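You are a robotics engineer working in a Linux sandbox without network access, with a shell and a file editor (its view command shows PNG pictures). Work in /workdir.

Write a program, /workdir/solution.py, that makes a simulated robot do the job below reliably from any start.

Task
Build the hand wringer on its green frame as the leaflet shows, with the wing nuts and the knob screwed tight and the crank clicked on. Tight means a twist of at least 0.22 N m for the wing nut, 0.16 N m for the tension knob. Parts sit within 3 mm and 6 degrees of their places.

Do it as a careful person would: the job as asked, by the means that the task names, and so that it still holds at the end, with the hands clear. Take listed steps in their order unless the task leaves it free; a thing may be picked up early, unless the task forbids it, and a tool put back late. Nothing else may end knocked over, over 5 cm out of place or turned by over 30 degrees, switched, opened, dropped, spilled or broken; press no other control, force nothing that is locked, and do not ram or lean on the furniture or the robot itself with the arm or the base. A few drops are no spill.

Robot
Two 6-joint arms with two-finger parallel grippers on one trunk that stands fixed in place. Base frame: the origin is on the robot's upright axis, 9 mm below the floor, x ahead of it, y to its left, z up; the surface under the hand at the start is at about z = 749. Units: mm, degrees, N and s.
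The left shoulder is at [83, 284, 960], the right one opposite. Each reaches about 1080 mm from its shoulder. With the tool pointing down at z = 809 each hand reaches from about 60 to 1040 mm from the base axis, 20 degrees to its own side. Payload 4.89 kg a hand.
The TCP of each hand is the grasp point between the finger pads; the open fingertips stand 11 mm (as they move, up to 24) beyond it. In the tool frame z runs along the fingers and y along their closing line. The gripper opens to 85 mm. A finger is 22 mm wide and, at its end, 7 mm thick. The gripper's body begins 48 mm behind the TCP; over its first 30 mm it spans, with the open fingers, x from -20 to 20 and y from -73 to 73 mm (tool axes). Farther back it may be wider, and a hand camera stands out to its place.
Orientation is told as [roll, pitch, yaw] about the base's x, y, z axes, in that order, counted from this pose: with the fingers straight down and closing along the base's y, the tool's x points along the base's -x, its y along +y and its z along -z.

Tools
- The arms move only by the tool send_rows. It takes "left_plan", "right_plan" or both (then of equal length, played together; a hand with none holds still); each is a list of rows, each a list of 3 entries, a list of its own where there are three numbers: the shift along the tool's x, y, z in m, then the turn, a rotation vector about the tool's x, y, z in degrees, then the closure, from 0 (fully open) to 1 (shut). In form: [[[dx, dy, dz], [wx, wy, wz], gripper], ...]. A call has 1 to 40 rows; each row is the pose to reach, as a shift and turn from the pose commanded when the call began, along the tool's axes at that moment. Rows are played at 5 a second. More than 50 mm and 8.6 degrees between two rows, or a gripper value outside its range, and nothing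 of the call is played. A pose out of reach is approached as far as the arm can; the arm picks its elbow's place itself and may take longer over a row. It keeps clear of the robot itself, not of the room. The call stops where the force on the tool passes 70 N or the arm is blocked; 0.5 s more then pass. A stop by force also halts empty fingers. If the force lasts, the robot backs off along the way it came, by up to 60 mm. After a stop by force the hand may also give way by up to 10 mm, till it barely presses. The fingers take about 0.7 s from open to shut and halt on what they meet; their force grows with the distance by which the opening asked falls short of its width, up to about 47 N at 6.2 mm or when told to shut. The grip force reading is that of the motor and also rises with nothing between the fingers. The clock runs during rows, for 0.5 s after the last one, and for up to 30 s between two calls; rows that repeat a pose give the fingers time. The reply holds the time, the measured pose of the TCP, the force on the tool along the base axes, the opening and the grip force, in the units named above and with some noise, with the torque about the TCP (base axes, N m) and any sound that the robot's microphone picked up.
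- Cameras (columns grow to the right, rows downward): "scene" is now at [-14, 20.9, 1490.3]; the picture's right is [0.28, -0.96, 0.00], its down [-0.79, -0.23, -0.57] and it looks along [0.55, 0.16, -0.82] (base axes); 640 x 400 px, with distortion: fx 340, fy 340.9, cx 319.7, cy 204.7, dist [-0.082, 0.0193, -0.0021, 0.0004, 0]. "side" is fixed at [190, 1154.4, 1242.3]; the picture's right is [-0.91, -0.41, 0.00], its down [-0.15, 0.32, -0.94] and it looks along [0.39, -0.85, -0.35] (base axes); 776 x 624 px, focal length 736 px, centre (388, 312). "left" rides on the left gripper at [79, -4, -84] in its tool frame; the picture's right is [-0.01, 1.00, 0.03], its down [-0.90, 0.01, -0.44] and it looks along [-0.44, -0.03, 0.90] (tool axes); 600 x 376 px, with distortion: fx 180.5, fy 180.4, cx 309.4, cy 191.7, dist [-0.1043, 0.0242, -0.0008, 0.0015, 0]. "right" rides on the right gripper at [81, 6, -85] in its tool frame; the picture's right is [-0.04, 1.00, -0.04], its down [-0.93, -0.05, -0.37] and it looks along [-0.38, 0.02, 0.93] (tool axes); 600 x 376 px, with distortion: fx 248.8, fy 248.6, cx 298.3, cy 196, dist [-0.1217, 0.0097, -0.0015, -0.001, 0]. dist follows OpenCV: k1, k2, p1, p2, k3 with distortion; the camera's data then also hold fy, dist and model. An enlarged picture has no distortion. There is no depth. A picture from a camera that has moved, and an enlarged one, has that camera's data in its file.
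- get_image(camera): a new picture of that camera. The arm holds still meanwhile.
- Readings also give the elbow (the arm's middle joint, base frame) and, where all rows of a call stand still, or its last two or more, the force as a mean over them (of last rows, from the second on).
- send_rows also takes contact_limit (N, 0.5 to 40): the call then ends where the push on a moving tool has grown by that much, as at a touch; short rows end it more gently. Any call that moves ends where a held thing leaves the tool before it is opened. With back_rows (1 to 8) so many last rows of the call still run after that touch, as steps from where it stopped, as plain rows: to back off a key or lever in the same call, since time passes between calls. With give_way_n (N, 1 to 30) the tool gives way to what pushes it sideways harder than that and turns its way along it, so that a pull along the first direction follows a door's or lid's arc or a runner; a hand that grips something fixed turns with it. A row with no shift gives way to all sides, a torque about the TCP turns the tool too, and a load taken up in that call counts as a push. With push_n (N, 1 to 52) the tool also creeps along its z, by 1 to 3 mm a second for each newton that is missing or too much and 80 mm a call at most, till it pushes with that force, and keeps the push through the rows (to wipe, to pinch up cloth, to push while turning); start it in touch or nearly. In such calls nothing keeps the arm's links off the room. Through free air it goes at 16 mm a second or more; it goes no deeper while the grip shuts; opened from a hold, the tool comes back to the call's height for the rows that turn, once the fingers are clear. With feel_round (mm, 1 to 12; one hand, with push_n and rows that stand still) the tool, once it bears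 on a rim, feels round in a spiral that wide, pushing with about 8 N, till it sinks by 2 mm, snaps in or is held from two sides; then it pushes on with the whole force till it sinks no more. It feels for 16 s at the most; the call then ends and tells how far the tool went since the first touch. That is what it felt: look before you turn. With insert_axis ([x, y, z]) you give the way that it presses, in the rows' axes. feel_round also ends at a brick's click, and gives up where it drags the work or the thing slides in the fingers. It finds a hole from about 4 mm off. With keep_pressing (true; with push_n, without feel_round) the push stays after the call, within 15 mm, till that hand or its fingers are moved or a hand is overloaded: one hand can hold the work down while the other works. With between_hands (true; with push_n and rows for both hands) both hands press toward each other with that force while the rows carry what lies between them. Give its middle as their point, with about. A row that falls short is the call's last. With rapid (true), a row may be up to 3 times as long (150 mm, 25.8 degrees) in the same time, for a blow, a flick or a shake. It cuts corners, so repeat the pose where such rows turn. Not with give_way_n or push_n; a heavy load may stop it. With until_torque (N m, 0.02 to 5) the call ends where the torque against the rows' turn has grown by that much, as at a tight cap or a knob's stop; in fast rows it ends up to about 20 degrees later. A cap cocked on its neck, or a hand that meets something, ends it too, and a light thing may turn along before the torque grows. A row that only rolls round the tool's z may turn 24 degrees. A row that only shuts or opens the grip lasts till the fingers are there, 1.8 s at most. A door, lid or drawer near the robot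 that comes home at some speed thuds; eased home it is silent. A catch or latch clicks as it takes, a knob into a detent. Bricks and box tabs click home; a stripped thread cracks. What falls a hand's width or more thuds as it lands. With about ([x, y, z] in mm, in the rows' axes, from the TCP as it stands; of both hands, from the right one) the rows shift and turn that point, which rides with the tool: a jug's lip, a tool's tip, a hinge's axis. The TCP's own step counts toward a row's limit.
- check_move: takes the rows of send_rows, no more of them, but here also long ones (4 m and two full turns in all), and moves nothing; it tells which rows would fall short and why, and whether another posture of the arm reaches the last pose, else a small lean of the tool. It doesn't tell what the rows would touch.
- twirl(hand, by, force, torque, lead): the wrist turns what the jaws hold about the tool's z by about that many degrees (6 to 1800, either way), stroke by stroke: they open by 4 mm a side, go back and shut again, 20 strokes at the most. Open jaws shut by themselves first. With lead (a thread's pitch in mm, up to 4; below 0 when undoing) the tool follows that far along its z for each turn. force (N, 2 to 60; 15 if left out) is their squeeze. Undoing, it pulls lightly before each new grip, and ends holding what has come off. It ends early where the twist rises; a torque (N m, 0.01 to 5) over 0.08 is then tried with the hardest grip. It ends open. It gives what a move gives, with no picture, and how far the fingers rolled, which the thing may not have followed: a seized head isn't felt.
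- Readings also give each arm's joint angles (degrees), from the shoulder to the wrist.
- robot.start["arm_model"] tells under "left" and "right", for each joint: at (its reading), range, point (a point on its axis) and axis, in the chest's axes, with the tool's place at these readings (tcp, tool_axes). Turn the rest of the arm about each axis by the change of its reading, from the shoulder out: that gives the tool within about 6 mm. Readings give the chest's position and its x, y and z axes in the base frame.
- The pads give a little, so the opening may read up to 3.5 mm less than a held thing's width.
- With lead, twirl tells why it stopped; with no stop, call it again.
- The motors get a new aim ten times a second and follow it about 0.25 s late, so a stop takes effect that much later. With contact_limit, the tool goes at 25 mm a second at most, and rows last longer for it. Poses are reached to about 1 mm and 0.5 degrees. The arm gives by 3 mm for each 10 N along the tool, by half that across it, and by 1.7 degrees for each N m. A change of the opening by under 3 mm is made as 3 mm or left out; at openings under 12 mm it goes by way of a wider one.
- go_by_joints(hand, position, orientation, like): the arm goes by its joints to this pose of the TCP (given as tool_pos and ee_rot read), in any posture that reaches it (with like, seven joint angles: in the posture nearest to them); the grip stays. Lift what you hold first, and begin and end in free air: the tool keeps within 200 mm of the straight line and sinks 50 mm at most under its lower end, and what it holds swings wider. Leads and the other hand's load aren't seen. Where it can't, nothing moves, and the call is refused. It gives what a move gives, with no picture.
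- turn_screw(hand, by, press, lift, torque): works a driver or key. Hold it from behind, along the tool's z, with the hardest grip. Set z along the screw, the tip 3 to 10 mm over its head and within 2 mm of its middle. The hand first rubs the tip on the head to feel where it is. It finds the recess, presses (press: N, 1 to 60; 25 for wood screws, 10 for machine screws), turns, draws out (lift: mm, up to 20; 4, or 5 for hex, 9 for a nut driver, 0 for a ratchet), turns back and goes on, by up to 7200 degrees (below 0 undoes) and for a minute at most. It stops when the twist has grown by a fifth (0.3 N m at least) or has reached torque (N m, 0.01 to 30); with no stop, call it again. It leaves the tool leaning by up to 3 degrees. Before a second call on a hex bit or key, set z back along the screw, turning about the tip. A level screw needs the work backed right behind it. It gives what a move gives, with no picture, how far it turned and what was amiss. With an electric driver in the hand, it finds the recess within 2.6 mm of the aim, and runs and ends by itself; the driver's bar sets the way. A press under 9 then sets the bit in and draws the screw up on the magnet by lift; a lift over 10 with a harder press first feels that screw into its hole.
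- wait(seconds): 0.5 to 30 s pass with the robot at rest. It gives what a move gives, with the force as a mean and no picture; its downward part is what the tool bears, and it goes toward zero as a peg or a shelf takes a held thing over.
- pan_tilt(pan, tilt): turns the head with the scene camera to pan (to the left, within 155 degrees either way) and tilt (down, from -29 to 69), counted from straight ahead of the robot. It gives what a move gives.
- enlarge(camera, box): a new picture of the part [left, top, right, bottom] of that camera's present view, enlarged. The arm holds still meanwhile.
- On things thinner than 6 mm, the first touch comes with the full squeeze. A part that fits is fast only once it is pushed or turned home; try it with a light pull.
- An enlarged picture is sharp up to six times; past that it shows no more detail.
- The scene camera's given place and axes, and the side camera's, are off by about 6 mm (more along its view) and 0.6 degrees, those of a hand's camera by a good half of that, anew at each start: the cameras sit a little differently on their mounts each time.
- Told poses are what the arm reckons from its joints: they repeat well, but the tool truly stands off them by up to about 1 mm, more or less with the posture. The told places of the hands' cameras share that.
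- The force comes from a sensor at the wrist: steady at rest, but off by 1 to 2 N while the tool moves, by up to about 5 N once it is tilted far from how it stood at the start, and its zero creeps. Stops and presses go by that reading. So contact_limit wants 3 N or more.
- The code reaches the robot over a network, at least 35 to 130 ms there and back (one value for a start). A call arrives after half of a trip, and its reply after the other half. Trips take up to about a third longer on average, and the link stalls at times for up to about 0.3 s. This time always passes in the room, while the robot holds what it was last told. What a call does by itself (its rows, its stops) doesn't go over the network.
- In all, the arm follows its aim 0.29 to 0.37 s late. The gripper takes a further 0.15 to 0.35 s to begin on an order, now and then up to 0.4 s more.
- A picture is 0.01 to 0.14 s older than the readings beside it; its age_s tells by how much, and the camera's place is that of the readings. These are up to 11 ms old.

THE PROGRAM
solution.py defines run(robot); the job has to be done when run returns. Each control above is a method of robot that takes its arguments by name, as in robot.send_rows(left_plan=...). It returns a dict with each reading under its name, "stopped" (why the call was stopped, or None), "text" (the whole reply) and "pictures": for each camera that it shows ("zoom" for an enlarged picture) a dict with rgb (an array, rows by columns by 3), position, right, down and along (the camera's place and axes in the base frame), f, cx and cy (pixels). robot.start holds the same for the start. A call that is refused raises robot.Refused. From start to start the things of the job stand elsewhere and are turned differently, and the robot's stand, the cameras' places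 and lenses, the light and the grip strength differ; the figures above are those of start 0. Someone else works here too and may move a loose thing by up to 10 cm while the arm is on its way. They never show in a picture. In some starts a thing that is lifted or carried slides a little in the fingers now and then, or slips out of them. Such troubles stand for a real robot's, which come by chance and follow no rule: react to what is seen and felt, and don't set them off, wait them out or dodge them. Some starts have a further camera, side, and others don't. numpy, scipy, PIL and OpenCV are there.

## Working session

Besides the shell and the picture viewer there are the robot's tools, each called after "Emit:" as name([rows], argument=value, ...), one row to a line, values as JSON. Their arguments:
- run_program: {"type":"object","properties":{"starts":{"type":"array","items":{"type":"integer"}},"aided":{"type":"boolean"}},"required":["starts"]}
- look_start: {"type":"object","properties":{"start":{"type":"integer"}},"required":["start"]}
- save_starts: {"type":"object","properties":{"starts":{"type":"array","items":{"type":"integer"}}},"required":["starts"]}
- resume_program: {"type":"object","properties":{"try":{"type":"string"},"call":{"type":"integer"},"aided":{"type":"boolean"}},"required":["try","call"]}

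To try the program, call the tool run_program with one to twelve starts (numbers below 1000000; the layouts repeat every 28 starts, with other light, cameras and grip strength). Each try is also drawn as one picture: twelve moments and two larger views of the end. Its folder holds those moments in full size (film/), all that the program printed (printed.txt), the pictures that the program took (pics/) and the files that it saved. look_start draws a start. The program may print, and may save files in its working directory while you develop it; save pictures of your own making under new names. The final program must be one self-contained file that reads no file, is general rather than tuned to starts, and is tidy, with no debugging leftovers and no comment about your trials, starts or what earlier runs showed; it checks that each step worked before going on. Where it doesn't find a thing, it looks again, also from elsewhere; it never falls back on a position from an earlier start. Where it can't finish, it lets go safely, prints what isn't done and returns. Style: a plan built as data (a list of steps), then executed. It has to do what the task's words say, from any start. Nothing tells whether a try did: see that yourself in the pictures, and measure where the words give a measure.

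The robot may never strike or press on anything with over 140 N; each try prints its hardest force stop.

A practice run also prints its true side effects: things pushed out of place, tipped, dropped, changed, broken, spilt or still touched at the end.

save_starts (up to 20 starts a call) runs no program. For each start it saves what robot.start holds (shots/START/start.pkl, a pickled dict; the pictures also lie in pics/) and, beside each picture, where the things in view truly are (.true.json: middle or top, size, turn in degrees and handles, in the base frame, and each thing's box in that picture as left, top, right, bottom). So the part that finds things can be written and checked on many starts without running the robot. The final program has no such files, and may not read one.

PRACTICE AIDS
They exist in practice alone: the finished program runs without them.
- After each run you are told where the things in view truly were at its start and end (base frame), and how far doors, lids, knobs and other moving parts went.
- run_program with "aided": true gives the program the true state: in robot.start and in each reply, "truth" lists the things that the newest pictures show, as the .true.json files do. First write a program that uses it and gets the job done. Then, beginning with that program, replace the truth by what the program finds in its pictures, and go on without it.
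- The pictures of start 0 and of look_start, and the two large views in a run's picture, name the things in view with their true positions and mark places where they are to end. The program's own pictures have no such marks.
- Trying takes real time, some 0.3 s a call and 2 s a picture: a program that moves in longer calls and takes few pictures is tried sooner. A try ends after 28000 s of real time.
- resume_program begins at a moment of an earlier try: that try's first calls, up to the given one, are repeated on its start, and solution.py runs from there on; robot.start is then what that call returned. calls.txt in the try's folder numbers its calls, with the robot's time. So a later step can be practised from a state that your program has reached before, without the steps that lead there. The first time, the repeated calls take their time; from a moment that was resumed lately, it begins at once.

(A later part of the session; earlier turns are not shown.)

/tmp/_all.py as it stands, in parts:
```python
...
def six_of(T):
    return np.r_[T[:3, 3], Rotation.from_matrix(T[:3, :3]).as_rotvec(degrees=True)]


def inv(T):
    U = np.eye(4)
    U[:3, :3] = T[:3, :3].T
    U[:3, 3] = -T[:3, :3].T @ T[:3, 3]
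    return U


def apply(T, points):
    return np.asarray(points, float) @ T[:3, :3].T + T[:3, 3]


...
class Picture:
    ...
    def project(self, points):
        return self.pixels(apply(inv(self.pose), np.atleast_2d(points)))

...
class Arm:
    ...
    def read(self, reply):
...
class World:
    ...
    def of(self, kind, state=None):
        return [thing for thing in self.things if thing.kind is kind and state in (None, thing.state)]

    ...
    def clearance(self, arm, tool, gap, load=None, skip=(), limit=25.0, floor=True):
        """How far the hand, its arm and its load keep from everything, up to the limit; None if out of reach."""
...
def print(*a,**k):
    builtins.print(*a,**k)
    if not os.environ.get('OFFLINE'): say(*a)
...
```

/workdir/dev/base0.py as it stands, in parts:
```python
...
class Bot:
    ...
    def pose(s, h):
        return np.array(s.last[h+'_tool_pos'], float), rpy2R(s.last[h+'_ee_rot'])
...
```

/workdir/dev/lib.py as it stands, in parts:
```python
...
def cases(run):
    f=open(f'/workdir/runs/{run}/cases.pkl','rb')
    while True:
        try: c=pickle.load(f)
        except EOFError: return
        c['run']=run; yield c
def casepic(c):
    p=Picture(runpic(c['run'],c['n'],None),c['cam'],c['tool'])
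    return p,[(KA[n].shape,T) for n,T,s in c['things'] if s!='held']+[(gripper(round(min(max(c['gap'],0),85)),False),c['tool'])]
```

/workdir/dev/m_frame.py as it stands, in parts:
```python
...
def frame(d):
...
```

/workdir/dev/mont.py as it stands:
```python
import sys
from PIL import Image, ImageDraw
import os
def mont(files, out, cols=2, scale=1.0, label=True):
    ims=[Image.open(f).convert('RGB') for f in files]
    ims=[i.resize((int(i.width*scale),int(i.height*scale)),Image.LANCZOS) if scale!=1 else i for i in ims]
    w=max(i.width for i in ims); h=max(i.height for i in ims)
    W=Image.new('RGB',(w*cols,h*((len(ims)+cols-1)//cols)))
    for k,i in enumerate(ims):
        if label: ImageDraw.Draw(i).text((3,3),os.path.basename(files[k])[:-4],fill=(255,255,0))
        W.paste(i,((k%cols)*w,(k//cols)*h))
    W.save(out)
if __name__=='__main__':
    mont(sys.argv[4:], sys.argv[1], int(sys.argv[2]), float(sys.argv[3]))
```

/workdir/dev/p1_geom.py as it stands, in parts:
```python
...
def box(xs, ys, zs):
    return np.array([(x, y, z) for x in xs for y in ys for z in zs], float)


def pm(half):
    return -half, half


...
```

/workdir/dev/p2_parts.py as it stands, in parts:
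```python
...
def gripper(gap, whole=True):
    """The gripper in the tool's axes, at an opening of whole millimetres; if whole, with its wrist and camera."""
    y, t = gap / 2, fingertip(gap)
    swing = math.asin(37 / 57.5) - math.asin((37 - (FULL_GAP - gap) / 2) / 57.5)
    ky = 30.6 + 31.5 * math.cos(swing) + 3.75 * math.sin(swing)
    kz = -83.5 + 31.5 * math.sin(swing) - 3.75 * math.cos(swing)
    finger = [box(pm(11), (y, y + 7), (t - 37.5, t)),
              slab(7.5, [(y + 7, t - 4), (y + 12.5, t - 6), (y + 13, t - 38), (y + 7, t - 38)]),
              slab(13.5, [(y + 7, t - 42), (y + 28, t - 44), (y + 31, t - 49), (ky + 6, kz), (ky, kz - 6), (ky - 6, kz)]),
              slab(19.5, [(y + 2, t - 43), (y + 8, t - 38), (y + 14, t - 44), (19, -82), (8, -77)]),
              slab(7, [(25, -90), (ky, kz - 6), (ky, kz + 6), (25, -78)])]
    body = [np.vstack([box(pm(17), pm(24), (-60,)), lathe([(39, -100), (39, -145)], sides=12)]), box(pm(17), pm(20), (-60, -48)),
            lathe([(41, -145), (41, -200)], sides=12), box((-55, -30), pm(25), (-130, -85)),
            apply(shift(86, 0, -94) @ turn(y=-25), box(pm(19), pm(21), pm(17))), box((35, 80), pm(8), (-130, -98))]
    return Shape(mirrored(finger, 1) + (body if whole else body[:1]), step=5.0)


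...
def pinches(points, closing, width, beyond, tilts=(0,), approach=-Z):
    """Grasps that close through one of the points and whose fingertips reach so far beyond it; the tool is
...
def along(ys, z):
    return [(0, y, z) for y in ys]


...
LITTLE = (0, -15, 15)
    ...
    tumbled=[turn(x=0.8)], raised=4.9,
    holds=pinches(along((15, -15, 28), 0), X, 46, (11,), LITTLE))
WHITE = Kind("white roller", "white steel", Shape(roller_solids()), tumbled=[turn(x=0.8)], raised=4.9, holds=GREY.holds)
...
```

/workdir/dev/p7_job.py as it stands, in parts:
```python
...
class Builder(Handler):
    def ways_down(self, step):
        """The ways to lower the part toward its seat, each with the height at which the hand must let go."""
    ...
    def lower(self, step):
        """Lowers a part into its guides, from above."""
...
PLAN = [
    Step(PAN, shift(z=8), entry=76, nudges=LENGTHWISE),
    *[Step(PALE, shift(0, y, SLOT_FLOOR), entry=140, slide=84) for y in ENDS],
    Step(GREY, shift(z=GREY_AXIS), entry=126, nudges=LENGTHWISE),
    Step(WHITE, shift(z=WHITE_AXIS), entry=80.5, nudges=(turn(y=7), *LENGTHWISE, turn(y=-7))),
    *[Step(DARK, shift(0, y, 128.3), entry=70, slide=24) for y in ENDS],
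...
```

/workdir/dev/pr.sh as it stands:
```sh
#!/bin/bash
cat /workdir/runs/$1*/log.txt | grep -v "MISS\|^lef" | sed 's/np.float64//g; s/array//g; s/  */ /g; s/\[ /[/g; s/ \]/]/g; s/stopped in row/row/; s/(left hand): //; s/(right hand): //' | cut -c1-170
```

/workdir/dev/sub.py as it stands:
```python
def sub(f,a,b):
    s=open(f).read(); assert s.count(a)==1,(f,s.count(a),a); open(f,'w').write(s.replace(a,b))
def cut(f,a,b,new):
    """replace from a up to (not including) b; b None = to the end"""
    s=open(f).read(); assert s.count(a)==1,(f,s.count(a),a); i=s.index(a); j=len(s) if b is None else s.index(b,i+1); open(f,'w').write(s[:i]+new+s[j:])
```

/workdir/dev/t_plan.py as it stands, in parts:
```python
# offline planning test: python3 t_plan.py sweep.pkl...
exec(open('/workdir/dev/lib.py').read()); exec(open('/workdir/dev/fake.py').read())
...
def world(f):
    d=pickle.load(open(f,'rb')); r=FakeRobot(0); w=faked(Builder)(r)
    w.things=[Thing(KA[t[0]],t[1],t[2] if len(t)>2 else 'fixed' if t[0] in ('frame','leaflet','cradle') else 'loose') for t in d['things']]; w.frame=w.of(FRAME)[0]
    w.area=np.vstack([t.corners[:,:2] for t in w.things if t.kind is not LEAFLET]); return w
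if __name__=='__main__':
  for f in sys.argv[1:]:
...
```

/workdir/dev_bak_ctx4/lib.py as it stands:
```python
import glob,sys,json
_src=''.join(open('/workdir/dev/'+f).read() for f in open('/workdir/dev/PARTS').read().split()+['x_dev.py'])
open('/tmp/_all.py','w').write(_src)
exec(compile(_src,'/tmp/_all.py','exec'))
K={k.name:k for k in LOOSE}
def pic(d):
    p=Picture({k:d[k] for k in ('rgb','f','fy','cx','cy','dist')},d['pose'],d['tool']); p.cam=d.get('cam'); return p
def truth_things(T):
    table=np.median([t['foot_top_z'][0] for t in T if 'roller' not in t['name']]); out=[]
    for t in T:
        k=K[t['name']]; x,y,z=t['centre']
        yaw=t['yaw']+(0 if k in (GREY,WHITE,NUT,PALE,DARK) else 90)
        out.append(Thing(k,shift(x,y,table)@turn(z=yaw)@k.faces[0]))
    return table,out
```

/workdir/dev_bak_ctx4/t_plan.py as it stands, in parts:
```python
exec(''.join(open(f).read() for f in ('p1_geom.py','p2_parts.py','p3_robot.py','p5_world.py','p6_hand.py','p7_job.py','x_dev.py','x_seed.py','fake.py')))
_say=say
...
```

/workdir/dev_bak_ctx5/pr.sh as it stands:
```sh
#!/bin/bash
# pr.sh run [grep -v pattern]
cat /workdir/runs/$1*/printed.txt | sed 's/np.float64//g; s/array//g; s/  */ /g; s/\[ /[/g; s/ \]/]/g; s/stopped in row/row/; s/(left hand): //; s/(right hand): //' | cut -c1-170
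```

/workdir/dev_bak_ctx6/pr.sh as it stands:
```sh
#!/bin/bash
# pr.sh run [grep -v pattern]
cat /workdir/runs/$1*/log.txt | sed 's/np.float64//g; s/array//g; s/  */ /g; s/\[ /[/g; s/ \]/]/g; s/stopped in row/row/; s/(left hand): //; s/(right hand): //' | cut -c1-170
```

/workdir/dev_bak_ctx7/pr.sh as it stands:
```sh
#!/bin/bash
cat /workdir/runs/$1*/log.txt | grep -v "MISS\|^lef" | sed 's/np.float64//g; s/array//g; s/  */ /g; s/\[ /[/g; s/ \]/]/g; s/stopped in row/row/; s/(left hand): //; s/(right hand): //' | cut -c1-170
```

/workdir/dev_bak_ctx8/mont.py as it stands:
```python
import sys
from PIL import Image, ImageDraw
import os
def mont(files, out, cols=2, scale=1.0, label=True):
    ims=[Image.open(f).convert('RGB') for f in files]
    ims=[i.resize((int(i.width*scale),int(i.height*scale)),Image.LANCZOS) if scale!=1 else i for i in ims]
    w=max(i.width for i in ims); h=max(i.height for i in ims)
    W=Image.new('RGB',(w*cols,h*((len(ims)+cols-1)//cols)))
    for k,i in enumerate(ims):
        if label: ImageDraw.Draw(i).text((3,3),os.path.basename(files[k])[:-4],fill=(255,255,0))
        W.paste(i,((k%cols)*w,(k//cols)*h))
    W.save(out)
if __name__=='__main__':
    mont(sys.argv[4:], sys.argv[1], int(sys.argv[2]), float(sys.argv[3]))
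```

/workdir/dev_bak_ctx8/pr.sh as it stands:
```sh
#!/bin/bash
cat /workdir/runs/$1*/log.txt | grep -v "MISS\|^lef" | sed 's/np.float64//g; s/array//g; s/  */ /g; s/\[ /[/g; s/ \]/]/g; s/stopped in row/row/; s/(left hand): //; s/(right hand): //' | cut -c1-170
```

```bash
cd /workdir/dev; ./pr.sh 035_start219 | grep -v "sightings\|best pose" | sed -n '/calibrated/p;/DONE drip/,/DONE white/p' | cut -c1-150 | head -90
```

```text
calibrated [0.53 0.59 0.1 0.44 0.2 0.05 1.02 0.62 -0.69 0.29 -0.15 0.11] 4.62 [490.97 206.14 736.27 0. 0. 2.49]
DONE drip pan 63 153.3 211 37
 locate pale bearing block left 0.92 [-0.65 -2.07 0.76 0.02 0.01 7.19]
 grip False 23.6 23.4 [0.11 -0.04 0.08 -0.08 0.1 0.11] [-0.4 1.1 1.3]
 locate pale bearing block left 0.79 [0.23 0.11 0.26 -0.02 0.01 -0.25]
== pale bearing block left 5.0 release at 18
 in hand [0.77, 0.77, 0.68, 0.77, 0.77, 0.77] 0.82 [-0.63 0.18 0.61 0.37 -0.7 0.04 0.1] TRUE[-0.5 -1. 0.3]
 guide 0.7 [-0.9 -0.33 0.43 0.01 0.03 -0.08]
 feed False [0.3 0.35 17.81 -0.01 -0.22 -0.02] [0.5 0.5 1.] [0.06 -0.04 0.08] None
 let go 37.3 [0.7 0.6 1.3] None
 seated 0.93 1.09 [-0.85 0.34 0.44 -0.02 0.07 -0.22] TRUE[-0.4 -0.7 1.1]
DONE pale bearing block 77 184.9 244 39
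 locate pale bearing block left 0.92 [0.04 0.12 0.71 0. -0.01 -0.07]
 grip False 23.2 23.4 [-0.01 -0.09 -0.32 0. 0.01 -0.12] [-0.1 0.2 0.3]
 locate pale bearing block left 0.82 [0. -0. -0.04 0.01 0.02 0.09]
== pale bearing block left 0.0 release at 74
 in hand [0.68, 0.68, 0.68, 0.68, 0.68, 0.68] 0.77 [-0.09 0.23 -0.21 -0.09 0.57 -0.14 0.06] TRUE[0.3 -0.1 -0.2]
 guide 0.91 [-0.59 -0.19 0.55 0.03 0.01 0.03]
 feed False [0.15 -0.37 74.02 -0.13 0.08 -0.07] [0. 0.7 0.6] [-0.12 0.01 -0.01] None
 let go 36.4 [0.1 0.8 0.6] None
 seated 0.91 0.66 [-0.35 -0.61 0.42 -0.02 0.11 -0.04] TRUE[0.1 -0.9 1.1]
DONE pale bearing block 91 215.8 278 43
 locate grey roller left 0.87 [-0.62 0.18 0.44 -0. -0. -0.01]
 grip False 45.5 46 [-0.26 0.02 -0.18 0.2 0.01 0.07] [-0.3 0.2 0.5]
 locate grey roller left 0.73 [-0.02 7.02 0.15 0.01 -0. -0.17]
== grey roller left 0.5 release at 0.0
 in hand [0.78, 0.78, 0.78, 0.78, 0.78, 0.78] 0.82 [-0.27 0.06 0.69 0.02 -0.62 -0.09 0.2] TRUE[2.4 -8.3 2.1]
 in hand [0.65, 0.65, 0.65, 0.65, 0.65, 0.65] 0.71 [-0.06 0.02 0.11 0. 0.09 0.01 0.04] TRUE[2.6 -8.7 1.]
 guide 0.97 [-0.55 0.12 -0. 0. -0. -0.01]
 feed True [0.32 0.48 19.06 0.06 0.22 0.05] [0.3 0.3 -5.] [-0.14 0.02 0.] None
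 in hand [0.62, 0.62, 0.62, 0.62, 0.62, 0.62] 0.72 [0.71 0.06 -0.04 -0.01 -0.54 -0.03 -0.42] TRUE[2.3 -8.7 2.9]
 feed True [0.08 1.55 19.3 0.02 -0.09 -0.02] [-0.2 0.8 -4.3] [-0.29 -0.03 0.01] None
 in hand [0.64, 0.64, 0.64, 0.64, 0.64, 0.64] 0.73 [0.47 0.04 -0.23 -0. -0.07 -0.01 -0.27] TRUE[2.2 -10.4 0.7]
 feed True [0.06 -0.62 21.23 0.26 -0.09 -0.11] [-0.2 4.4 -7.5] [-0.06 -0.01 -0.05] None
 in hand [0.63, 0.63, 0.63, 0.63, 0.63, 0.63] 0.72 [0.5 -0.03 0.06 -0. -0.24 -0.01 -0.27] TRUE[2.9 -10. 0.]
 feed True [0.7 -0.01 20.33 0.12 0.11 0.11] [-1.3 -0.1 -6.2] [-0.06 -0.02 -0.09] None
 in hand [0.64, 0.64, 0.64, 0.64, 0.64, 0.65] 0.73 [0.58 -0.02 -0.02 -0. -0.11 0. -0.32] TRUE[2.9 -10.8 0.5]
 feed True [-0.06 0.47 23.43 -0.2 0. 0.01] [-0.6 0.8 -5.9] [-0.15 -0.07 -0.1] None
 in hand [0.63, 0.63, 0.63, 0.63, 0.63, 0.63] 0.71 [0.34 -0. -0.16 -0. -0.12 0.08 -0.2] TRUE[2.5 -10.7 0.8]
 feed True [-0.04 0.87 22.18 -0.02 0.1 0.13] [1.6 4.3 -8.3] [-0.03 -0.12 -0.31] None
 in hand [0.63, 0.63, 0.63, 0.63, 0.63, 0.63] 0.71 [0.47 0.02 0.12 -0.01 -0.47 0.03 -0.24] TRUE[3.2 -11.7 1.6]
 feed True [-0.44 1.43 22.34 0.11 -0.1 -0.21] [1. 4.5 -8.6] [-0.06 -0.03 -0.11] None
 in hand [0.63, 0.63, 0.63, 0.63, 0.63, 0.63] 0.74 [0.37 0.01 0.01 -0. -0.04 -0. -0.19] TRUE[2.5 -11.8 0.2]
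 feed True [-0.03 4.46 19.78 -0.03 -0.01 -0.] [1.6 0.5 -6.3] [-0.29 -0.03 -0.23] None
 in hand [0.61, 0.61, 0.61, 0.61, 0.61, 0.62] 0.71 [0.22 0. -0.18 -0. -0.25 0.02 -0.12] TRUE[2.6 -12.2 1.4]
 feed True [-0.03 1.93 23.65 -0.08 -0.01 -0.02] [-0.4 1.4 -5.6] [-0.15 0. -0.13] None
 in hand [0.64, 0.64, 0.64, 0.64, 0.64, 0.64] 0.72 [0.38 -0.02 0.13 -0.01 -0.33 -0. -0.19] TRUE[2.7 -12.3 1.3]
Fitting the grey roller: the grey roller does not go in as it is held.
 in hand [0.68, 0.65, 0.64, 0.64, 0.64, 0.67] 0.75 [-0.43 0.82 -0.03 0.04 5.21 -0.14 0.26] TRUE[12.1 -4.4 -7.2]
 in hand [0.72, 0.72, 0.72, 0.72, 0.73, 0.72] 0.76 [-1.42 -0.44 1.17 -0.02 0. 0.08 0.75] TRUE[9.8 -4. -1.1]
 set down [-0.13 0.48 5.29 0.51 0.1 0.16] [-0.3 0.6 -5.2]
 let go 58.9 [-0.4 0.4 0.4] None
 inspect grey roller 0.77 0.64 [502. 589.21 766.48] [-0. 0. 1.] TRUE[1.6 -3.2 0.5]
 locate grey roller left 0.89 [-0.15 0.33 0.3 0. -0. -0.02]
 grip False 45.2 46 [-0.22 -0.21 -0.26 0. -0.03 -0.] [-0.3 0.4 0.3]
 locate grey roller left 0.79 [-0.17 6.92 -0.02 0.01 -0. -0.08]
== grey roller left 0.5 release at 0.0
 in hand [0.78, 0.78, 0.78, 0.78, 0.78, 0.78] 0.81 [-0.46 0.01 0.2 0.01 0.09 -0.02 0.28] TRUE[2.6 -7.9 0.3]
 in hand [0.68, 0.68, 0.68, 0.68, 0.68, 0.68] 0.76 [-0.19 0.05 -0.01 0.01 -0.04 0. 0.12] TRUE[1.9 -7.6 0.6]
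 guide 0.95 [-0.8 0.49 -0.08 0. -0. -0.01]
 feed True [0.03 0.2 18.97 -0.01 0.22 0.01] [-0.1 -0.1 -4.5] [-0.15 -0.01 0.01] None
 in hand [0.64, 0.64, 0.64, 0.64, 0.64, 0.64] 0.73 [0.5 0.07 -0.12 -0. -0.18 0.02 -0.3] TRUE[2.2 -7.8 0.9]
 feed True [0.27 1.87 19.34 0.11 -0.18 -0.11] [-0.1 0.6 -5.4] [-0.22 -0.02 0.] None
 in hand [0.65, 0.65, 0.65, 0.65, 0.65, 0.65] 0.75 [0.2 -0.04 -0.05 -0. -0.12 0.04 -0.12] TRUE[2.6 -8.4 0.4]
 feed True [0.46 -1.88 19.27 -0.21 0.32 0.16] [0. -0.2 -5.8] [-0.14 -0.07 -0.08] None
 in hand [0.64, 0.64, 0.64, 0.64, 0.64, 0.64] 0.72 [0.34 0.01 -0.17 0. -0.15 0.03 -0.21] TRUE[2.3 -8.3 0.]
 feed True [1.04 -0.19 19.6 -0.05 0.02 0.03] [-0.6 0.4 -5.2] [-0.23 0.05 -0.06] None
 in hand [0.65, 0.65, 0.65, 0.65, 0.65, 0.65] 0.74 [0.29 -0.03 0.04 -0.01 0.01 0.02 -0.17] TRUE[2.9 -8.8 0.7]
 feed True [-0.23 -0.38 20.19 -0.25 0.02 -0.2] [1.3 0.7 -6.5] [-0.32 -0.05 -0.2] None
 in hand [0.64, 0.64, 0.64, 0.64, 0.64, 0.64] 0.73 [0.26 0.06 -0.13 0. -0.14 -0.01 -0.16] TRUE[2.4 -9.6 1.2]
 feed True [0.16 0.18 20.2 0.21 -0.18 0.11] [3.3 0.7 -6.6] [-0.28 -0.02 -0.39] None
 in hand [0.65, 0.65, 0.65, 0.65, 0.65, 0.65] 0.72 [0.27 0. -0. -0. -0.17 0.04 -0.16] TRUE[2.8 -9.9 2.4]
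 feed True [-0.27 -0.16 19.32 -0.25 -0.18 -0.13] [2.7 0.1 -7.5] [-0.06 -0.06 0.11] None
 in hand [0.61, 0.61, 0.61, 0.61, 0.61, 0.61] 0.69 [0.32 -0.02 -0.03 -0. -0.24 0.06 -0.18] TRUE[2.8 -9.9 0.4]
 feed True [0.1 4.11 20.98 0.31 0.32 -0.18] [2.4 0.6 -5.7] [-0.23 0.05 -0.26] None
 in hand [0.63, 0.63, 0.63, 0.63, 0.41, 0.63] 0.73 [0.14 0.02 0.11 0.01 0.11 -0.01 -0.07] TRUE[2.8 -10.3 0.2]
 feed True [-0.1 -0.81 22.7 0.12 -0.17 -0.18] [0.2 4.1 -6.5] [-0.4 -0.03 -0.37] None
 in hand [0.62, 0.47, 0.63, 0.63, 0.62, 0.63] 0.69 [0.34 -0.01 -0.05 -0. -0.28 0.01 -0.19] TRUE[2.5 -9.9 0.3]
Fitting the grey roller: the grey roller does not go in as it is held.
 in hand [0.71, 0.71, 0.71, 0.71, 0.71, 0.73] 0.77 [-0.22 -0.01 0.82 0.01 4.48 0.13 0.16] TRUE[10.5 -3.2 -3.3]
 in hand [0.76, 0.75, 0.76, 0.74, 0.76, 0.76] 0.89 [-2.21 0.01 -1.81 0.03 -0.83 0.03 0.98] TRUE[7.9 -3.3 0.5]
 set down [-0.06 -0.79 1.97 0.06 -0.24 0.08] [-0.2 0.5 -5.9]
 let go 58.9 [-0.3 0.7 0.] None
 inspect grey roller 0.77 0.63 [501.86 589.65 766.36] [0. 0. 1.] TRUE[1.7 -3.6 0.6]
 locate grey roller left 0.89 [-0.32 0.31 0.4 -0. -0. -0.03]
 grip False 45.2 46 [-0.16 -0.21 -0.37 0. -0. -0.05] [0.3 0.4 0.3]
 locate grey roller left 0.79 [-0.21 6.66 0.06 0.01 -0. -0.13]
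== grey roller left 0.5 release at 0.0
 in hand [0.78, 0.78, 0.78, 0.78, 0.78, 0.78] 0.81 [-0.5 0.07 0.41 0.02 0.14 -0.11 0.32] TRUE[2.8 -8.1 0.5]
 in hand [0.67, 0.67, 0.67, 0.67, 0.67, 0.67] 0.75 [-0.26 0.04 -0.08 0.01 -0.06 0.01 0.16] TRUE[2.1 -7.4 0.5]
```

```bash
cd /workdir/dev; sed -n '/^def shaken/,/^def refine(/p' p1_geom.py; sed -n '/^def refine_lying/,/^def /p' p4_see.py; sed -n '/^def evidence/,/^def /p' p1_geom.py p4_see.py; ls ../runs/035_start219/d*grey* | head -5; python3 mont.py /tmp/a.jpg 2 1.3 $(ls ../runs/035_start219/d*grey* | head -4)
```

```text
def shaken(fit, views, shape, place, spread, screens):
    """The best of a fit and of further fits from close by, as it may have caught on a neighbouring edge;
    a large shape may also have caught with its long edges alone, far from its place."""
    def refit(start):
        return fit_edges(views, shape, place, spread, (1.2, 0.8, 0.6), screens, start)

    def worth(other):
        return sum(evidence(picture, shape, picture.pose @ place(other.x, picture), screens) for picture in views)
    sizes = np.r_[[1.6] * 3, [min(8, 100 / shape.radius)] * 3, np.zeros(len(spread) - 6)]
    steps = np.diag(sizes)[(np.array(spread) >= 1) & (sizes > 0)]
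    if shape.radius > 45:
        rivals = [refit(max((fit.x + k * step for k in range(-12, 13) if abs(k) > 1),
                            key=lambda x: promise(views[0], shape, place(x, views[0]), screens[-1:]))) for step in steps]
        fit = max([fit] + rivals, key=lambda other: worth(other) + 15 * (other is fit))
    return max([fit] + [refit(fit.x + sign * step) for step in steps for sign in (-1, 1)], key=lambda other: other.merit)


def refine(views, shape, pose, spread, reaches, screens=(), axes=None, shake=False):
def refine_lying(pictures, kind, pose, reaches, screens, shake=False):
    """Fits a thing that lies on the table; a round one on its side may also have rolled."""
    spin = 0.05 if kind is SPRING else 8
    if kind.round and abs(pose[2, 2]) < 0.7:
        return refine(pictures, kind.shape, pose, (5, 5, 0.6, spin, 0.05, 8), reaches, screens, turn(z=heading(pose[:3, 2])), shake)
    return refine(pictures, kind.shape, pose, (5, 5, 0.3, 0.05, 0.05, spin), reaches, screens, upright(pose), shake)


def rate(views, kind, pose):
def evidence(picture, shape, pose, screens):
    """The length (mm) of the picture's edges that the shape accounts for, less that of its edges which are not there."""
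    index, uv, normal, _ = shown_edges(picture, shape, inv(picture.pose) @ pose, screens, None)
    if len(index) < 5:
        return 0
    scale = picture.scale(apply(pose, shape.centre))
    offset, strength = edge_offsets(picture, uv, normal, max(0.7 * scale, 1), 1)
    held = np.clip((strength[:, 0] - 1) / 3, 0, 1)
    uv = uv + normal * offset * (held[:, None] > 0)
    gaps = uv[:, None] - uv
    same = (np.linalg.norm(gaps, axis=2) < 5 * scale) & (np.abs((gaps * normal).sum(2)) < 1.5)
    return 10 * (held - 0.5) @ (shape.weight[index] / (same @ shape.weight[index]))


@dataclass
class Fit:
    x: np.ndarray
    support: float = 0.0      # the share of the outline that has an edge under it
    merit: float = 0.0        # how closely all its edges are met


def fit_edges(views, shape, place, spread, reaches, screens=(), start=0.0):
../runs/035_start219/d093_locate_grey_roller.jpg
../runs/035_start219/d097_locate_grey_roller.jpg
../runs/035_start219/d100_held_grey_roller.jpg
../runs/035_start219/d102_held_grey_roller.jpg
../runs/035_start219/d106_held_grey_roller.jpg
```

View /tmp/a.jpg

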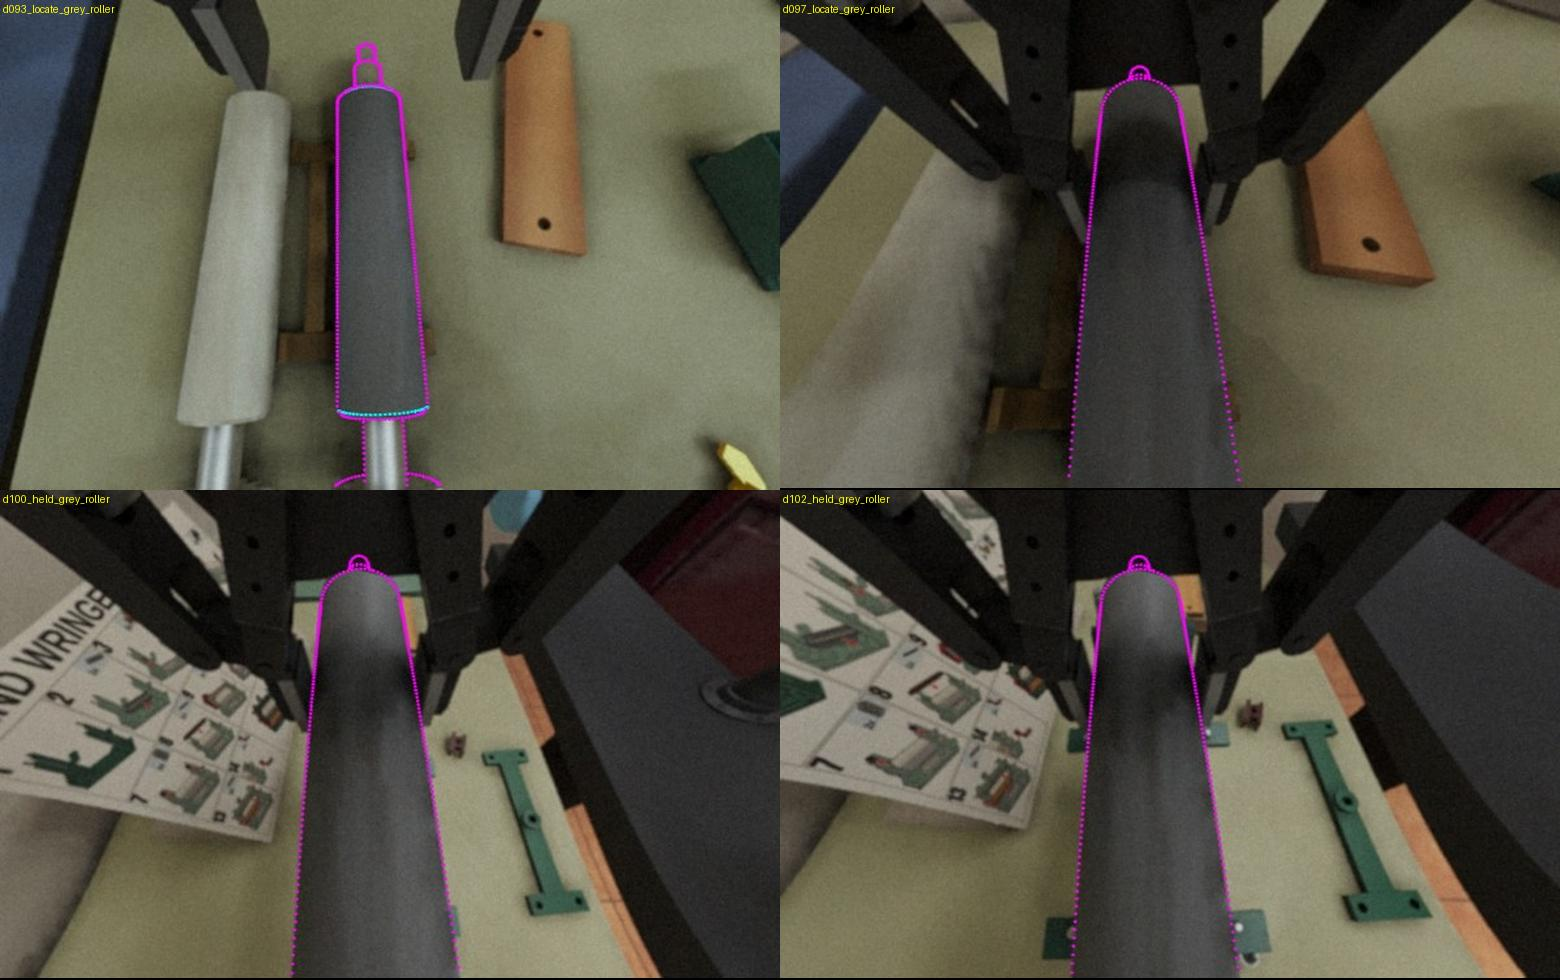

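```bash
cd /workdir/dev; cat > /tmp/d10.py <<'E'
exec(open('lib.py').read())
ims=[]
for s in (217,218,219,220,221,222,223,233):
    cs=[c for c in cases(f'035_start{s}') if c['what']=='held' and c['kind'] in('feed board','white roller')]
    for c in (cs[0],cs[-1]):
        p,_=casepic(c); zs=np.arange(-66,-44,.25); out=[]
        for y in (-10,0,10):
            uv=p.project(apply(c['tool'],np.c_[np.full(len(zs),17),np.full(len(zs),y),zs])).astype(np.float32)
            g=cv2.remap(p.rgb.astype(np.float32).mean(2),uv[:,0][None],uv[:,1][None],cv2.INTER_LINEAR)[0]
            out.append(zs[np.argmax(np.diff(g))]+.12)
        print(s,c['arm'],c['kind'],np.round(out,1),six_of(inv(c['tool'])@c['after'])[:3].round())
E
python3 /tmp/d10.py
```

```text
217 left white roller [-51.6 -53.4 -51.6] [15. -0. 10.]
217 left feed board [-51.6 -53.4 -51.6] [ 1.  0. 23.]
218 left white roller [-51.9 -53.4 -51.9] [14.  0. 12.]
218 left feed board [-65.9 -65.9 -65.9] [ 4.  0. 28.]
219 left white roller [-52.1 -53.9 -47.9] [23.  0. 11.]
219 right feed board [-52.1 -53.9 -52.4] [ 1.  0. 22.]
220 left white roller [-50.9 -52.6 -50.9] [16. -0. 10.]
220 right feed board [-52.6 -54.4 -52.6] [ 0.  0. 24.]
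221 left white roller [-51.6 -53.6 -51.6] [15. -0. 10.]
221 left feed board [-51.6 -50.6 -50.1] [-22.   0.  31.]
222 left white roller [-51.9 -53.6 -51.9] [15.  0. 12.]
222 left feed board [-51.9 -53.9 -51.9] [ 0.  0. 24.]
223 left white roller [-51.9 -53.6 -51.9] [14. -0. 10.]
223 left feed board [-51.9 -53.6 -51.9] [-2. -0. 26.]
233 left white roller [-52.6 -54.4 -52.6] [16. -0. 11.]
233 left feed board [-65.9 -65.9 -65.9] [ 4. -0. 29.]
```

```bash
cd /workdir/dev; PYTHONPATH=. python3 - <<'E'
from sub import *
sub('p2_parts.py','box(pm(17), pm(20), (-60, -48)),','box(pm(17), pm(20), (-60, -50.5)),')
sub('p2_parts.py','body[:1]), step','body[:2]), step')
sub('p2_parts.py','''    holds=pinches(along((15, -15, 28), 0), X, 46, (11,), LITTLE))''','''    holds=[grasp for grasp in pinches(along(pm(12), 0), X, 46, (11,), pm(15) + pm(22))      # its near end in view
           if grasp.pose[1, 3] * grasp.pose[1, 0] > 0 < grasp.pose[2, 0]])''')
E
grep -A2 "^def pm" p1_geom.py; cat > /tmp/d11.py <<'E'
import sys; sys.argv=['x']
exec(open('t_plan.py').read().replace("__name__=='__main__'","False"))
for f in sorted(glob.glob('../runs/03[0145]_*/state_cal.pkl')):
    w=world(f); LOG.clear(); o=[]
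    for s in PLAN[:3]:
        t=w.of(s.kind,'loose')[0]; t.pose=w.frame.pose@s.seat; t.state='fitted'
    for s in PLAN[3:5]:
        o.append([(x.arm.name[0],round(float(x.cost),1),int(x.grasp.pose[1,3]),round(float(w.clearance(x.arm,w.frame.pose@s.seat@x.grasp.pose,59)))) for x in w.ways_down(s)][:3])
        try: w.lower(s)
        except Trouble as e: LOG.append(str(e))
    print(f[8:20],LOG,o[0])
E
python3 /tmp/d11.py | cut -c1-200; cat t_cases.py
```

```text
def pm(half):
    return -half, half

030_start31/ ['grey:l2', 'white:l2'] [('l', 2.1, -9, 11), ('l', 2.7, -7, 4), ('l', 2.4, 9, 11)]
030_start32/ ['grey:l1', 'white:l1'] [('l', 2.2, -9, 11), ('l', 2.7, -7, 4), ('l', 2.4, 9, 11)]
030_start33/ ['grey:l1', 'white:l1'] [('l', 2.2, -9, 11), ('l', 2.7, -7, 4), ('l', 2.4, 9, 11)]
030_start37/ ['grey:l2', 'white:l2'] [('l', 2.2, -9, 11), ('l', 2.8, -7, 4), ('l', 2.4, 9, 11)]
031_start200 ['grey:l1', 'white:l1'] [('l', 2.2, -9, 11), ('l', 2.7, -7, 4), ('l', 2.4, 9, 11)]
031_start201 ['grey:l1', 'white:l1'] [('l', 2.2, -9, 11), ('l', 2.7, -7, 4), ('l', 2.4, 9, 11)]
031_start203 ['grey:l2', 'white:l2'] [('l', 2.2, -9, 11), ('l', 2.7, -7, 4), ('l', 2.4, 9, 11)]
031_start204 ['grey:l2', 'white:l2'] [('l', 2.2, -9, 11), ('l', 2.8, -7, 4), ('l', 2.5, 9, 11)]
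031_start206 ['grey:l2', 'white:l2'] [('l', 2.0, -9, 11), ('l', 2.6, -7, 4), ('l', 2.6, 9, 11)]
031_start207 ['grey:l2', 'white:l2'] [('l', 2.1, -9, 11), ('l', 2.7, -7, 4), ('l', 2.4, 9, 11)]
031_start208 ['grey:l2', 'white:l2'] [('l', 2.1, -9, 11), ('l', 2.6, -7, 4), ('l', 2.5, 9, 11)]
034_start209 ['grey:l2', 'white:l2'] [('l', 2.0, -9, 11), ('l', 2.6, -7, 4), ('l', 2.5, 9, 11)]
034_start210 ['grey:l2', 'white:l2'] [('l', 2.0, -9, 11), ('l', 2.6, -7, 4), ('l', 2.6, 9, 11)]
034_start211 ['grey:l2', 'white:l2'] [('l', 2.2, -9, 11), ('l', 2.7, -7, 4), ('l', 2.4, 9, 11)]
034_start212 ['grey:l2', 'white:l2'] [('l', 2.2, -9, 11), ('l', 2.8, -7, 4), ('l', 2.3, 9, 11)]
034_start213 ['grey:l2', 'white:l2'] [('l', 2.2, -9, 11), ('l', 2.8, -7, 4), ('l', 2.4, 9, 11)]
034_start214 ['grey:l2', 'white:l2'] [('l', 2.1, -9, 11), ('l', 2.6, -7, 4), ('l', 2.5, 9, 11)]
034_start215 ['grey:l2', 'white:l2'] [('l', 2.0, -9, 11), ('l', 2.6, -7, 4), ('l', 2.5, 9, 11)]
034_start216 ['grey:l2', 'white:l2'] [('l', 2.1, -9, 11), ('l', 2.7, -7, 4), ('l', 2.5, 9, 11)]
035_start217 ['grey:l2', 'white:l2'] [('l', 2.0, -9, 11), ('l', 2.6, -7, 4), ('l', 2.6, 9, 11)]
035_start218 ['grey:l2', 'white:l2'] [('l', 2.2, -9, 11), ('l', 2.8, -7, 4), ('l', 2.4, 9, 11)]
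035_start219 ['grey:l2', 'white:l2'] [('l', 2.2, -9, 11), ('l', 2.7, -7, 4), ('l', 2.4, 9, 11)]
035_start220 ['grey:l2', 'white:l2'] [('l', 2.2, -9, 11), ('l', 2.7, -7, 4), ('l', 2.4, 9, 11)]
035_start221 ['grey:l2', 'white:l2'] [('l', 2.2, -9, 11), ('l', 2.7, -7, 4), ('l', 2.4, 9, 11)]
035_start222 ['grey:l2', 'white:l2'] [('l', 2.1, -9, 11), ('l', 2.7, -7, 4), ('l', 2.4, 9, 11)]
035_start223 ['grey:l2', 'white:l2'] [('l', 2.1, -9, 11), ('l', 2.7, -7, 4), ('l', 2.4, 9, 11)]
035_start233 ['grey:l2', 'white:l2'] [('l', 2.2, -9, 11), ('l', 2.8, -7, 4), ('l', 2.4, 9, 11)]
# re-run locate / measure_load / sits on saved cases with the present code; print where the result differs
exec(open('lib.py').read()); exec(open('fake.py').read())
kinds=sys.argv[1].split(','); whats=sys.argv[2].split(','); push=float(sys.argv[3]); say=lambda *a:None; got={}
def case(what,w,arm,p,thing,before,after): got['T']=after
ims=[]; n=0; t0=time.time()
for R in sys.argv[4:]:
    run=R.rstrip('/').split('/')[-1]; seen={}
    if not os.path.exists(R+'/cases.pkl'): continue
    w=Builder(FakeRobot(0))
    for c in cases(run):
        k=KA[c['kind']]; key=c['what'],c['kind']; seen[key]=seen.get(key,0)+1
        if not any(q in k.name for q in kinds) or c['what'] not in whats or seen[key]>3: continue
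        p,_=casepic(c); arm=w.arms[0]; arm.pose=c['tool']; arm.gap=c['gap']; arm.mount=inv(c['tool'])@c['cam']; arm.look=lambda *a: p
        w.things=[Thing(KA[a],T,s) for a,T,s in c['things']]; start=c['after']@shift(y=push*(-1)**n) if push else c['before']; t=Thing(k,start); w.things.append(t); ok=''
        if c['what']=='locate': ok=w.locate(arm,t,*([(3,2,1,.6)] if np.linalg.norm(apply(inv(c['tool'])@start,k.shape.skin),axis=1).min()<35 else []))
        elif c['what']=='held': t.state='held'; arm.load=Load(t,k.holds[0],inv(c['tool'])@start); w.measure_load(arm)
        else: ok=w.sits(arm,t,start)
        d=np.linalg.norm(apply(got['T']-c['after'],k.shape.corners),axis=1).max(); n+=1
        if d>2:
            print(run[-3:],c['n'],c['what'],k.name,ok,six_of(inv(c['after'])@got['T']).round(1))
            ims.append(np.vstack([cv2.resize(draw(p,[(k.shape,T)]),(400,250),interpolation=cv2.INTER_AREA) for T in (c['after'],got['T'])]))
print(n,'cases',(time.time()-t0)/n,'s each')
if ims:
    ims=ims[:8]; ims+=[ims[0]*0]*(-len(ims)%4); Image.fromarray(np.vstack([np.hstack(ims[i:i+4]) for i in range(0,len(ims),4)])).save('/tmp/a.jpg',quality=88)
```

```bash
cd /workdir/dev; sed -i 's/along(pm(12), 0), X, 46/along((12, -12), 0), X, 46/' p2_parts.py; ./pr.sh 035_start217 | sed -n '/DONE dark/,/SKIPPED/p' | grep -v "best pose\|^ guide\|dark" | cut -c1-170 | sed -n '8,34p'; echo; ./pr.sh 035_start233 | sed -n '/DONE pressure/,/DONE gear/p' | grep -v "best pose\|sightings\|^ guide" | sed 's/ in hand \[[^]]*\]/ ih/' | cut -c1-130 | awk 'NR<14 || /Fitting|locate|grip|seated|==|inspect/'
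```

```text
 let go 36.0 [0. 0.1 0.9] None
 seated 0.94 0.43 [-0. -0.17 -0.02 -0.19 -0.72 -0.08] TRUE[-0.8 -0.9 -0.5]
 locate coil spring left 0.61 [0.23 0.63 -0.08 -0.01 0. 0.]
 grip False 18.7 18.4 [-0.54 -0.07 0.19 0.28 -0.01 -0.1] [-0.2 0.5 1.]
 locate coil spring left 0.79 [0.68 -0.14 -0.31 0. 0.01 -0.]
== coil spring left 0.0 release at 0.0
 HEARD 226 thud
 SLIP 226 row 5 the held thing left the tool; 0.0 18.7 [594.5 -7.1 1020.2] [-0.28 0.43 258.66]
Fitting the coil spring: the coil spring slipped from the fingers.
 sightings coil spring [((0.41), [904.0, -379.0]), ((0.41), [616.0, -24.0]), ((0.39), [912.0, -375.0]), ((0.39), [617.0, -30.0]), ((0.36), [617.0, -32.0])]
 inspect coil spring 0.28 0.18 [925.65 -387.85 756.69] [0. 1. 0.] TRUE[-308.7 363.9 1.3]
 inspect coil spring 0.5 0.33 [617.28 -22.33 752.64] [-0.04 -0.05 1.] TRUE[-0.3 -1.7 5.4]
 sightings coil spring [((0.41), [729.0, 187.0]), ((0.41), [616.0, -24.0]), ((0.39), [737.0, 185.0]), ((0.36), [617.0, -32.0]), ((0.3), [689.0, 205.0])]
 inspect coil spring 0.46 0.18 [711.01 164.11 769.95] [-0.1 -0.26 0.96] TRUE[69. 117.9 -7.9]
 sightings coil spring [((0.52), [618.0, -25.0]), ((0.52), [618.0, -24.0]), ((0.51), [618.0, -24.0]), ((0.27), [746.0, 205.0]), ((0.25), [750.0, 284.0])]
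 sightings coil spring [((0.52), [618.0, -24.0]), ((0.4), [437.0, -15.0]), ((0.4), [437.0, -15.0]), ((0.25), [721.0, 429.0]), ((0.23), [709.0, 164.0])]
 inspect coil spring 0.55 0.42 [443.21 -18.96 754.82] [0. 1. 0.] TRUE[173.8 -5. 3.2]
 sightings coil spring [((0.46), [617.0, -25.0]), ((0.37), [620.0, -28.0]), ((0.26), [750.0, 193.0]), ((0.25), [746.0, 203.0]), ((0.24), [746.0, 203.0])]
 sightings coil spring [((0.47), [451.0, -15.0]), ((0.47), [439.0, -19.0]), ((0.37), [620.0, -28.0]), ((0.32), [723.0, 115.0]), ((0.26), [751.0, 203.0])]
 locate coil spring left 0.7 [-0.19 0.42 -0.1 0.01 -0. 0.]
 grip False 19.1 18.4 [0.13 -0.57 -0.24 0.08 0. -0.1] [-0.1 -0.4 0.6]
 locate coil spring left 0.82 [2.33 -0.46 -0.05 -0. 0.01 0.]
== coil spring left 1.0 release at 0.0
 in hand [0.59, 0.5, 0.53, 0.55, 0.59, 0.63] 0.75 [-0.01 -0.07 -0.82 -0. 0. -0. 0.33] TRUE[-1.2 0. 0.2]
 feed False [0.43 -0.11 0.24 -0.07 -0.09 -0.14] [0.8 -0.3 4.3] [0.03 0.05 0.01] None
 let go 31.7 [0.8 -0.1 0.1] None
 seated 0.74 1.5 [-1.87 -0.46 0.28 0.52 -0.01 0.08] TRUE[-1. -0.4 0.]

DONE pressure bar 254 584.9 636 70
 locate gear guard left 0.96 [-0.02 0.14 -1.26 -0.03 0.01 -0.15]
 grip False 64.1 64 [0.61 0.03 -0.79 0.11 -0.01 -0.01] [0.1 0.7 0.5]
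 locate gear guard left 0.98 [0.02 0.15 0.23 -0.03 0.03 0.02]
== gear guard left 0.0 release at 0.0
 ih 0.98 [0.22 0.25 -0.21 -0.02 0.01 0.09 -0.1] TRUE[-0.1 -0.3 0.9]
 ih 0.99 [0.08 0.02 -0.04 0.03 0.04 0.03 -0.05] TRUE[0.4 -0.5 0.8]
 feed True [0.35 -0.24 9.25 -0.19 0.02 -0.1] [1.3 0.2 0.9] [-0.05 0.23 0.] None
 ih 0.98 [0.01 -0.02 -0.1 0.05 -2.23 -0.09 -0.01] TRUE[0.2 -1.8 0.8]
 feed True [-0.02 -1.56 9.15 -0.06 0.08 -0.01] [0. 0.2 1.2] [-0.03 0.06 0.] None
 ih 0.99 [0.02 -0.02 -0.05 0. 0.53 -0.01 -0.02] TRUE[0.5 -1.7 0.6]
 feed True [-0.09 0.91 9.1 0.01 -0.23 0.01] [0.6 0.3 1.2] [-0.04 0.17 0.03] None
 ih 0.95 [0.43 -0.26 1.7 -0.01 -3.07 0.01 -0.19] TRUE[0.5 -3.2 2.3]
Fitting the gear guard: the gear guard does not go in as it is held.
 inspect gear guard 0.66 0.62 [581.93 362.85 798.54] [-0. -0. -1.] TRUE[0.1 0.2 0.5]
 locate gear guard left 0.82 [-0.06 -0.29 0.28 -0.02 0.03 -0.3]
 grip False 64.1 64 [-0.31 -0.26 -0.43 -0.16 0.11 0.09] [1.3 1.4 2.]
 locate gear guard left 0.48 [-0.25 0.2 -0.51 -0. 0. 0.02]
Fitting the gear guard: the fingers did not close on the gear guard.
 inspect gear guard 0.69 0.63 [582.15 362.84 798.73] [-0. -0. -1.] TRUE[-0.2 0.2 0.3]
 locate gear guard left 0.82 [-0.13 -0.4 0.26 -0.03 0.02 -0.27]
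 grip False 64.1 64 [-0.19 0.14 -0.31 0.13 0.07 0.19] [0.6 1.2 1.8]
 locate gear guard left 0.5 [-0.1 0.18 -0.14 -0.03 0. -0.05]
 locate gear guard left 0.75 [-0.1 0.28 4.98 -0.03 -0.02 0.]
 locate gear guard left 0.93 [0.26 -0.07 -1.29 -0.01 0.02 0.]
 grip False 64.1 64 [0.15 -0.61 0.06 0.03 0.14 0.07] [-0.4 -2.2 -0.3]
 locate gear guard left 0.93 [-0.14 0.15 -0.05 0.02 -0.23 0.]
 locate gear guard left 0.85 [-0.3 0.13 0.28 0.01 -0.01 -0.14]
 locate gear guard left 0.84 [0.4 0.11 0.08 0.1 -0.07 -0.01]
 grip False 64.1 64 [-0.11 0.18 -0.14 0.08 0.09 -0.15] [-0.3 0.4 1.1]
 locate gear guard left 0.84 [-0.07 0.08 -0.2 0.04 0. 0.12]
== gear guard left 0.0 release at 0.0
Fitting the gear guard: the gear guard does not go in as it is held.
 inspect gear guard 0.86 0.79 [657.51 313.22 798.77] [-0. -0. -1.] TRUE[0.5 -0.2 0.2]
 locate gear guard left 0.98 [-0.27 -0.33 0.35 -0.04 0.03 -0.12]
 grip False 64.1 64 [0.25 -0.27 0.2 -0.02 -0.18 -0.06] [1.2 1.8 0.9]
 locate gear guard left 0.97 [-0.58 0.45 -0.27 0.04 0.01 -0.03]
 locate gear guard left 0.98 [-0.68 -0.01 0.86 -0.09 0.19 0.02]
 locate gear guard left 1.0 [0.31 -0.08 -1.21 -0.04 -0.08 0.]
 grip False 64.1 64 [0.51 0.37 -0.61 -0.09 0.13 0.02] [1.5 -0.3 0.3]
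 locate gear guard left 0.97 [-0.33 -0.06 -0.26 -0.01 0.09 0.]
 locate gear guard left 1.0 [-0.09 0.07 0.29 -0. -0.01 -0.24]
 locate gear guard left 1.0 [0.28 0.38 -0.57 -0.01 -0.05 -0.06]
 grip False 64.1 64 [0.26 -0.16 -0.28 -0.04 -0.29 -0.2] [0.9 0.4 -0.1]
 locate gear guard left 0.97 [-0.2 -0.17 0.21 0.02 -0.01 -0.02]
== gear guard left 0.0 release at 0.0
 seated 0.95 1.3 [0.08 -1.22 0.16 -0.63 -0.31 0.15] TRUE[-0.6 0.1 0.7]
```

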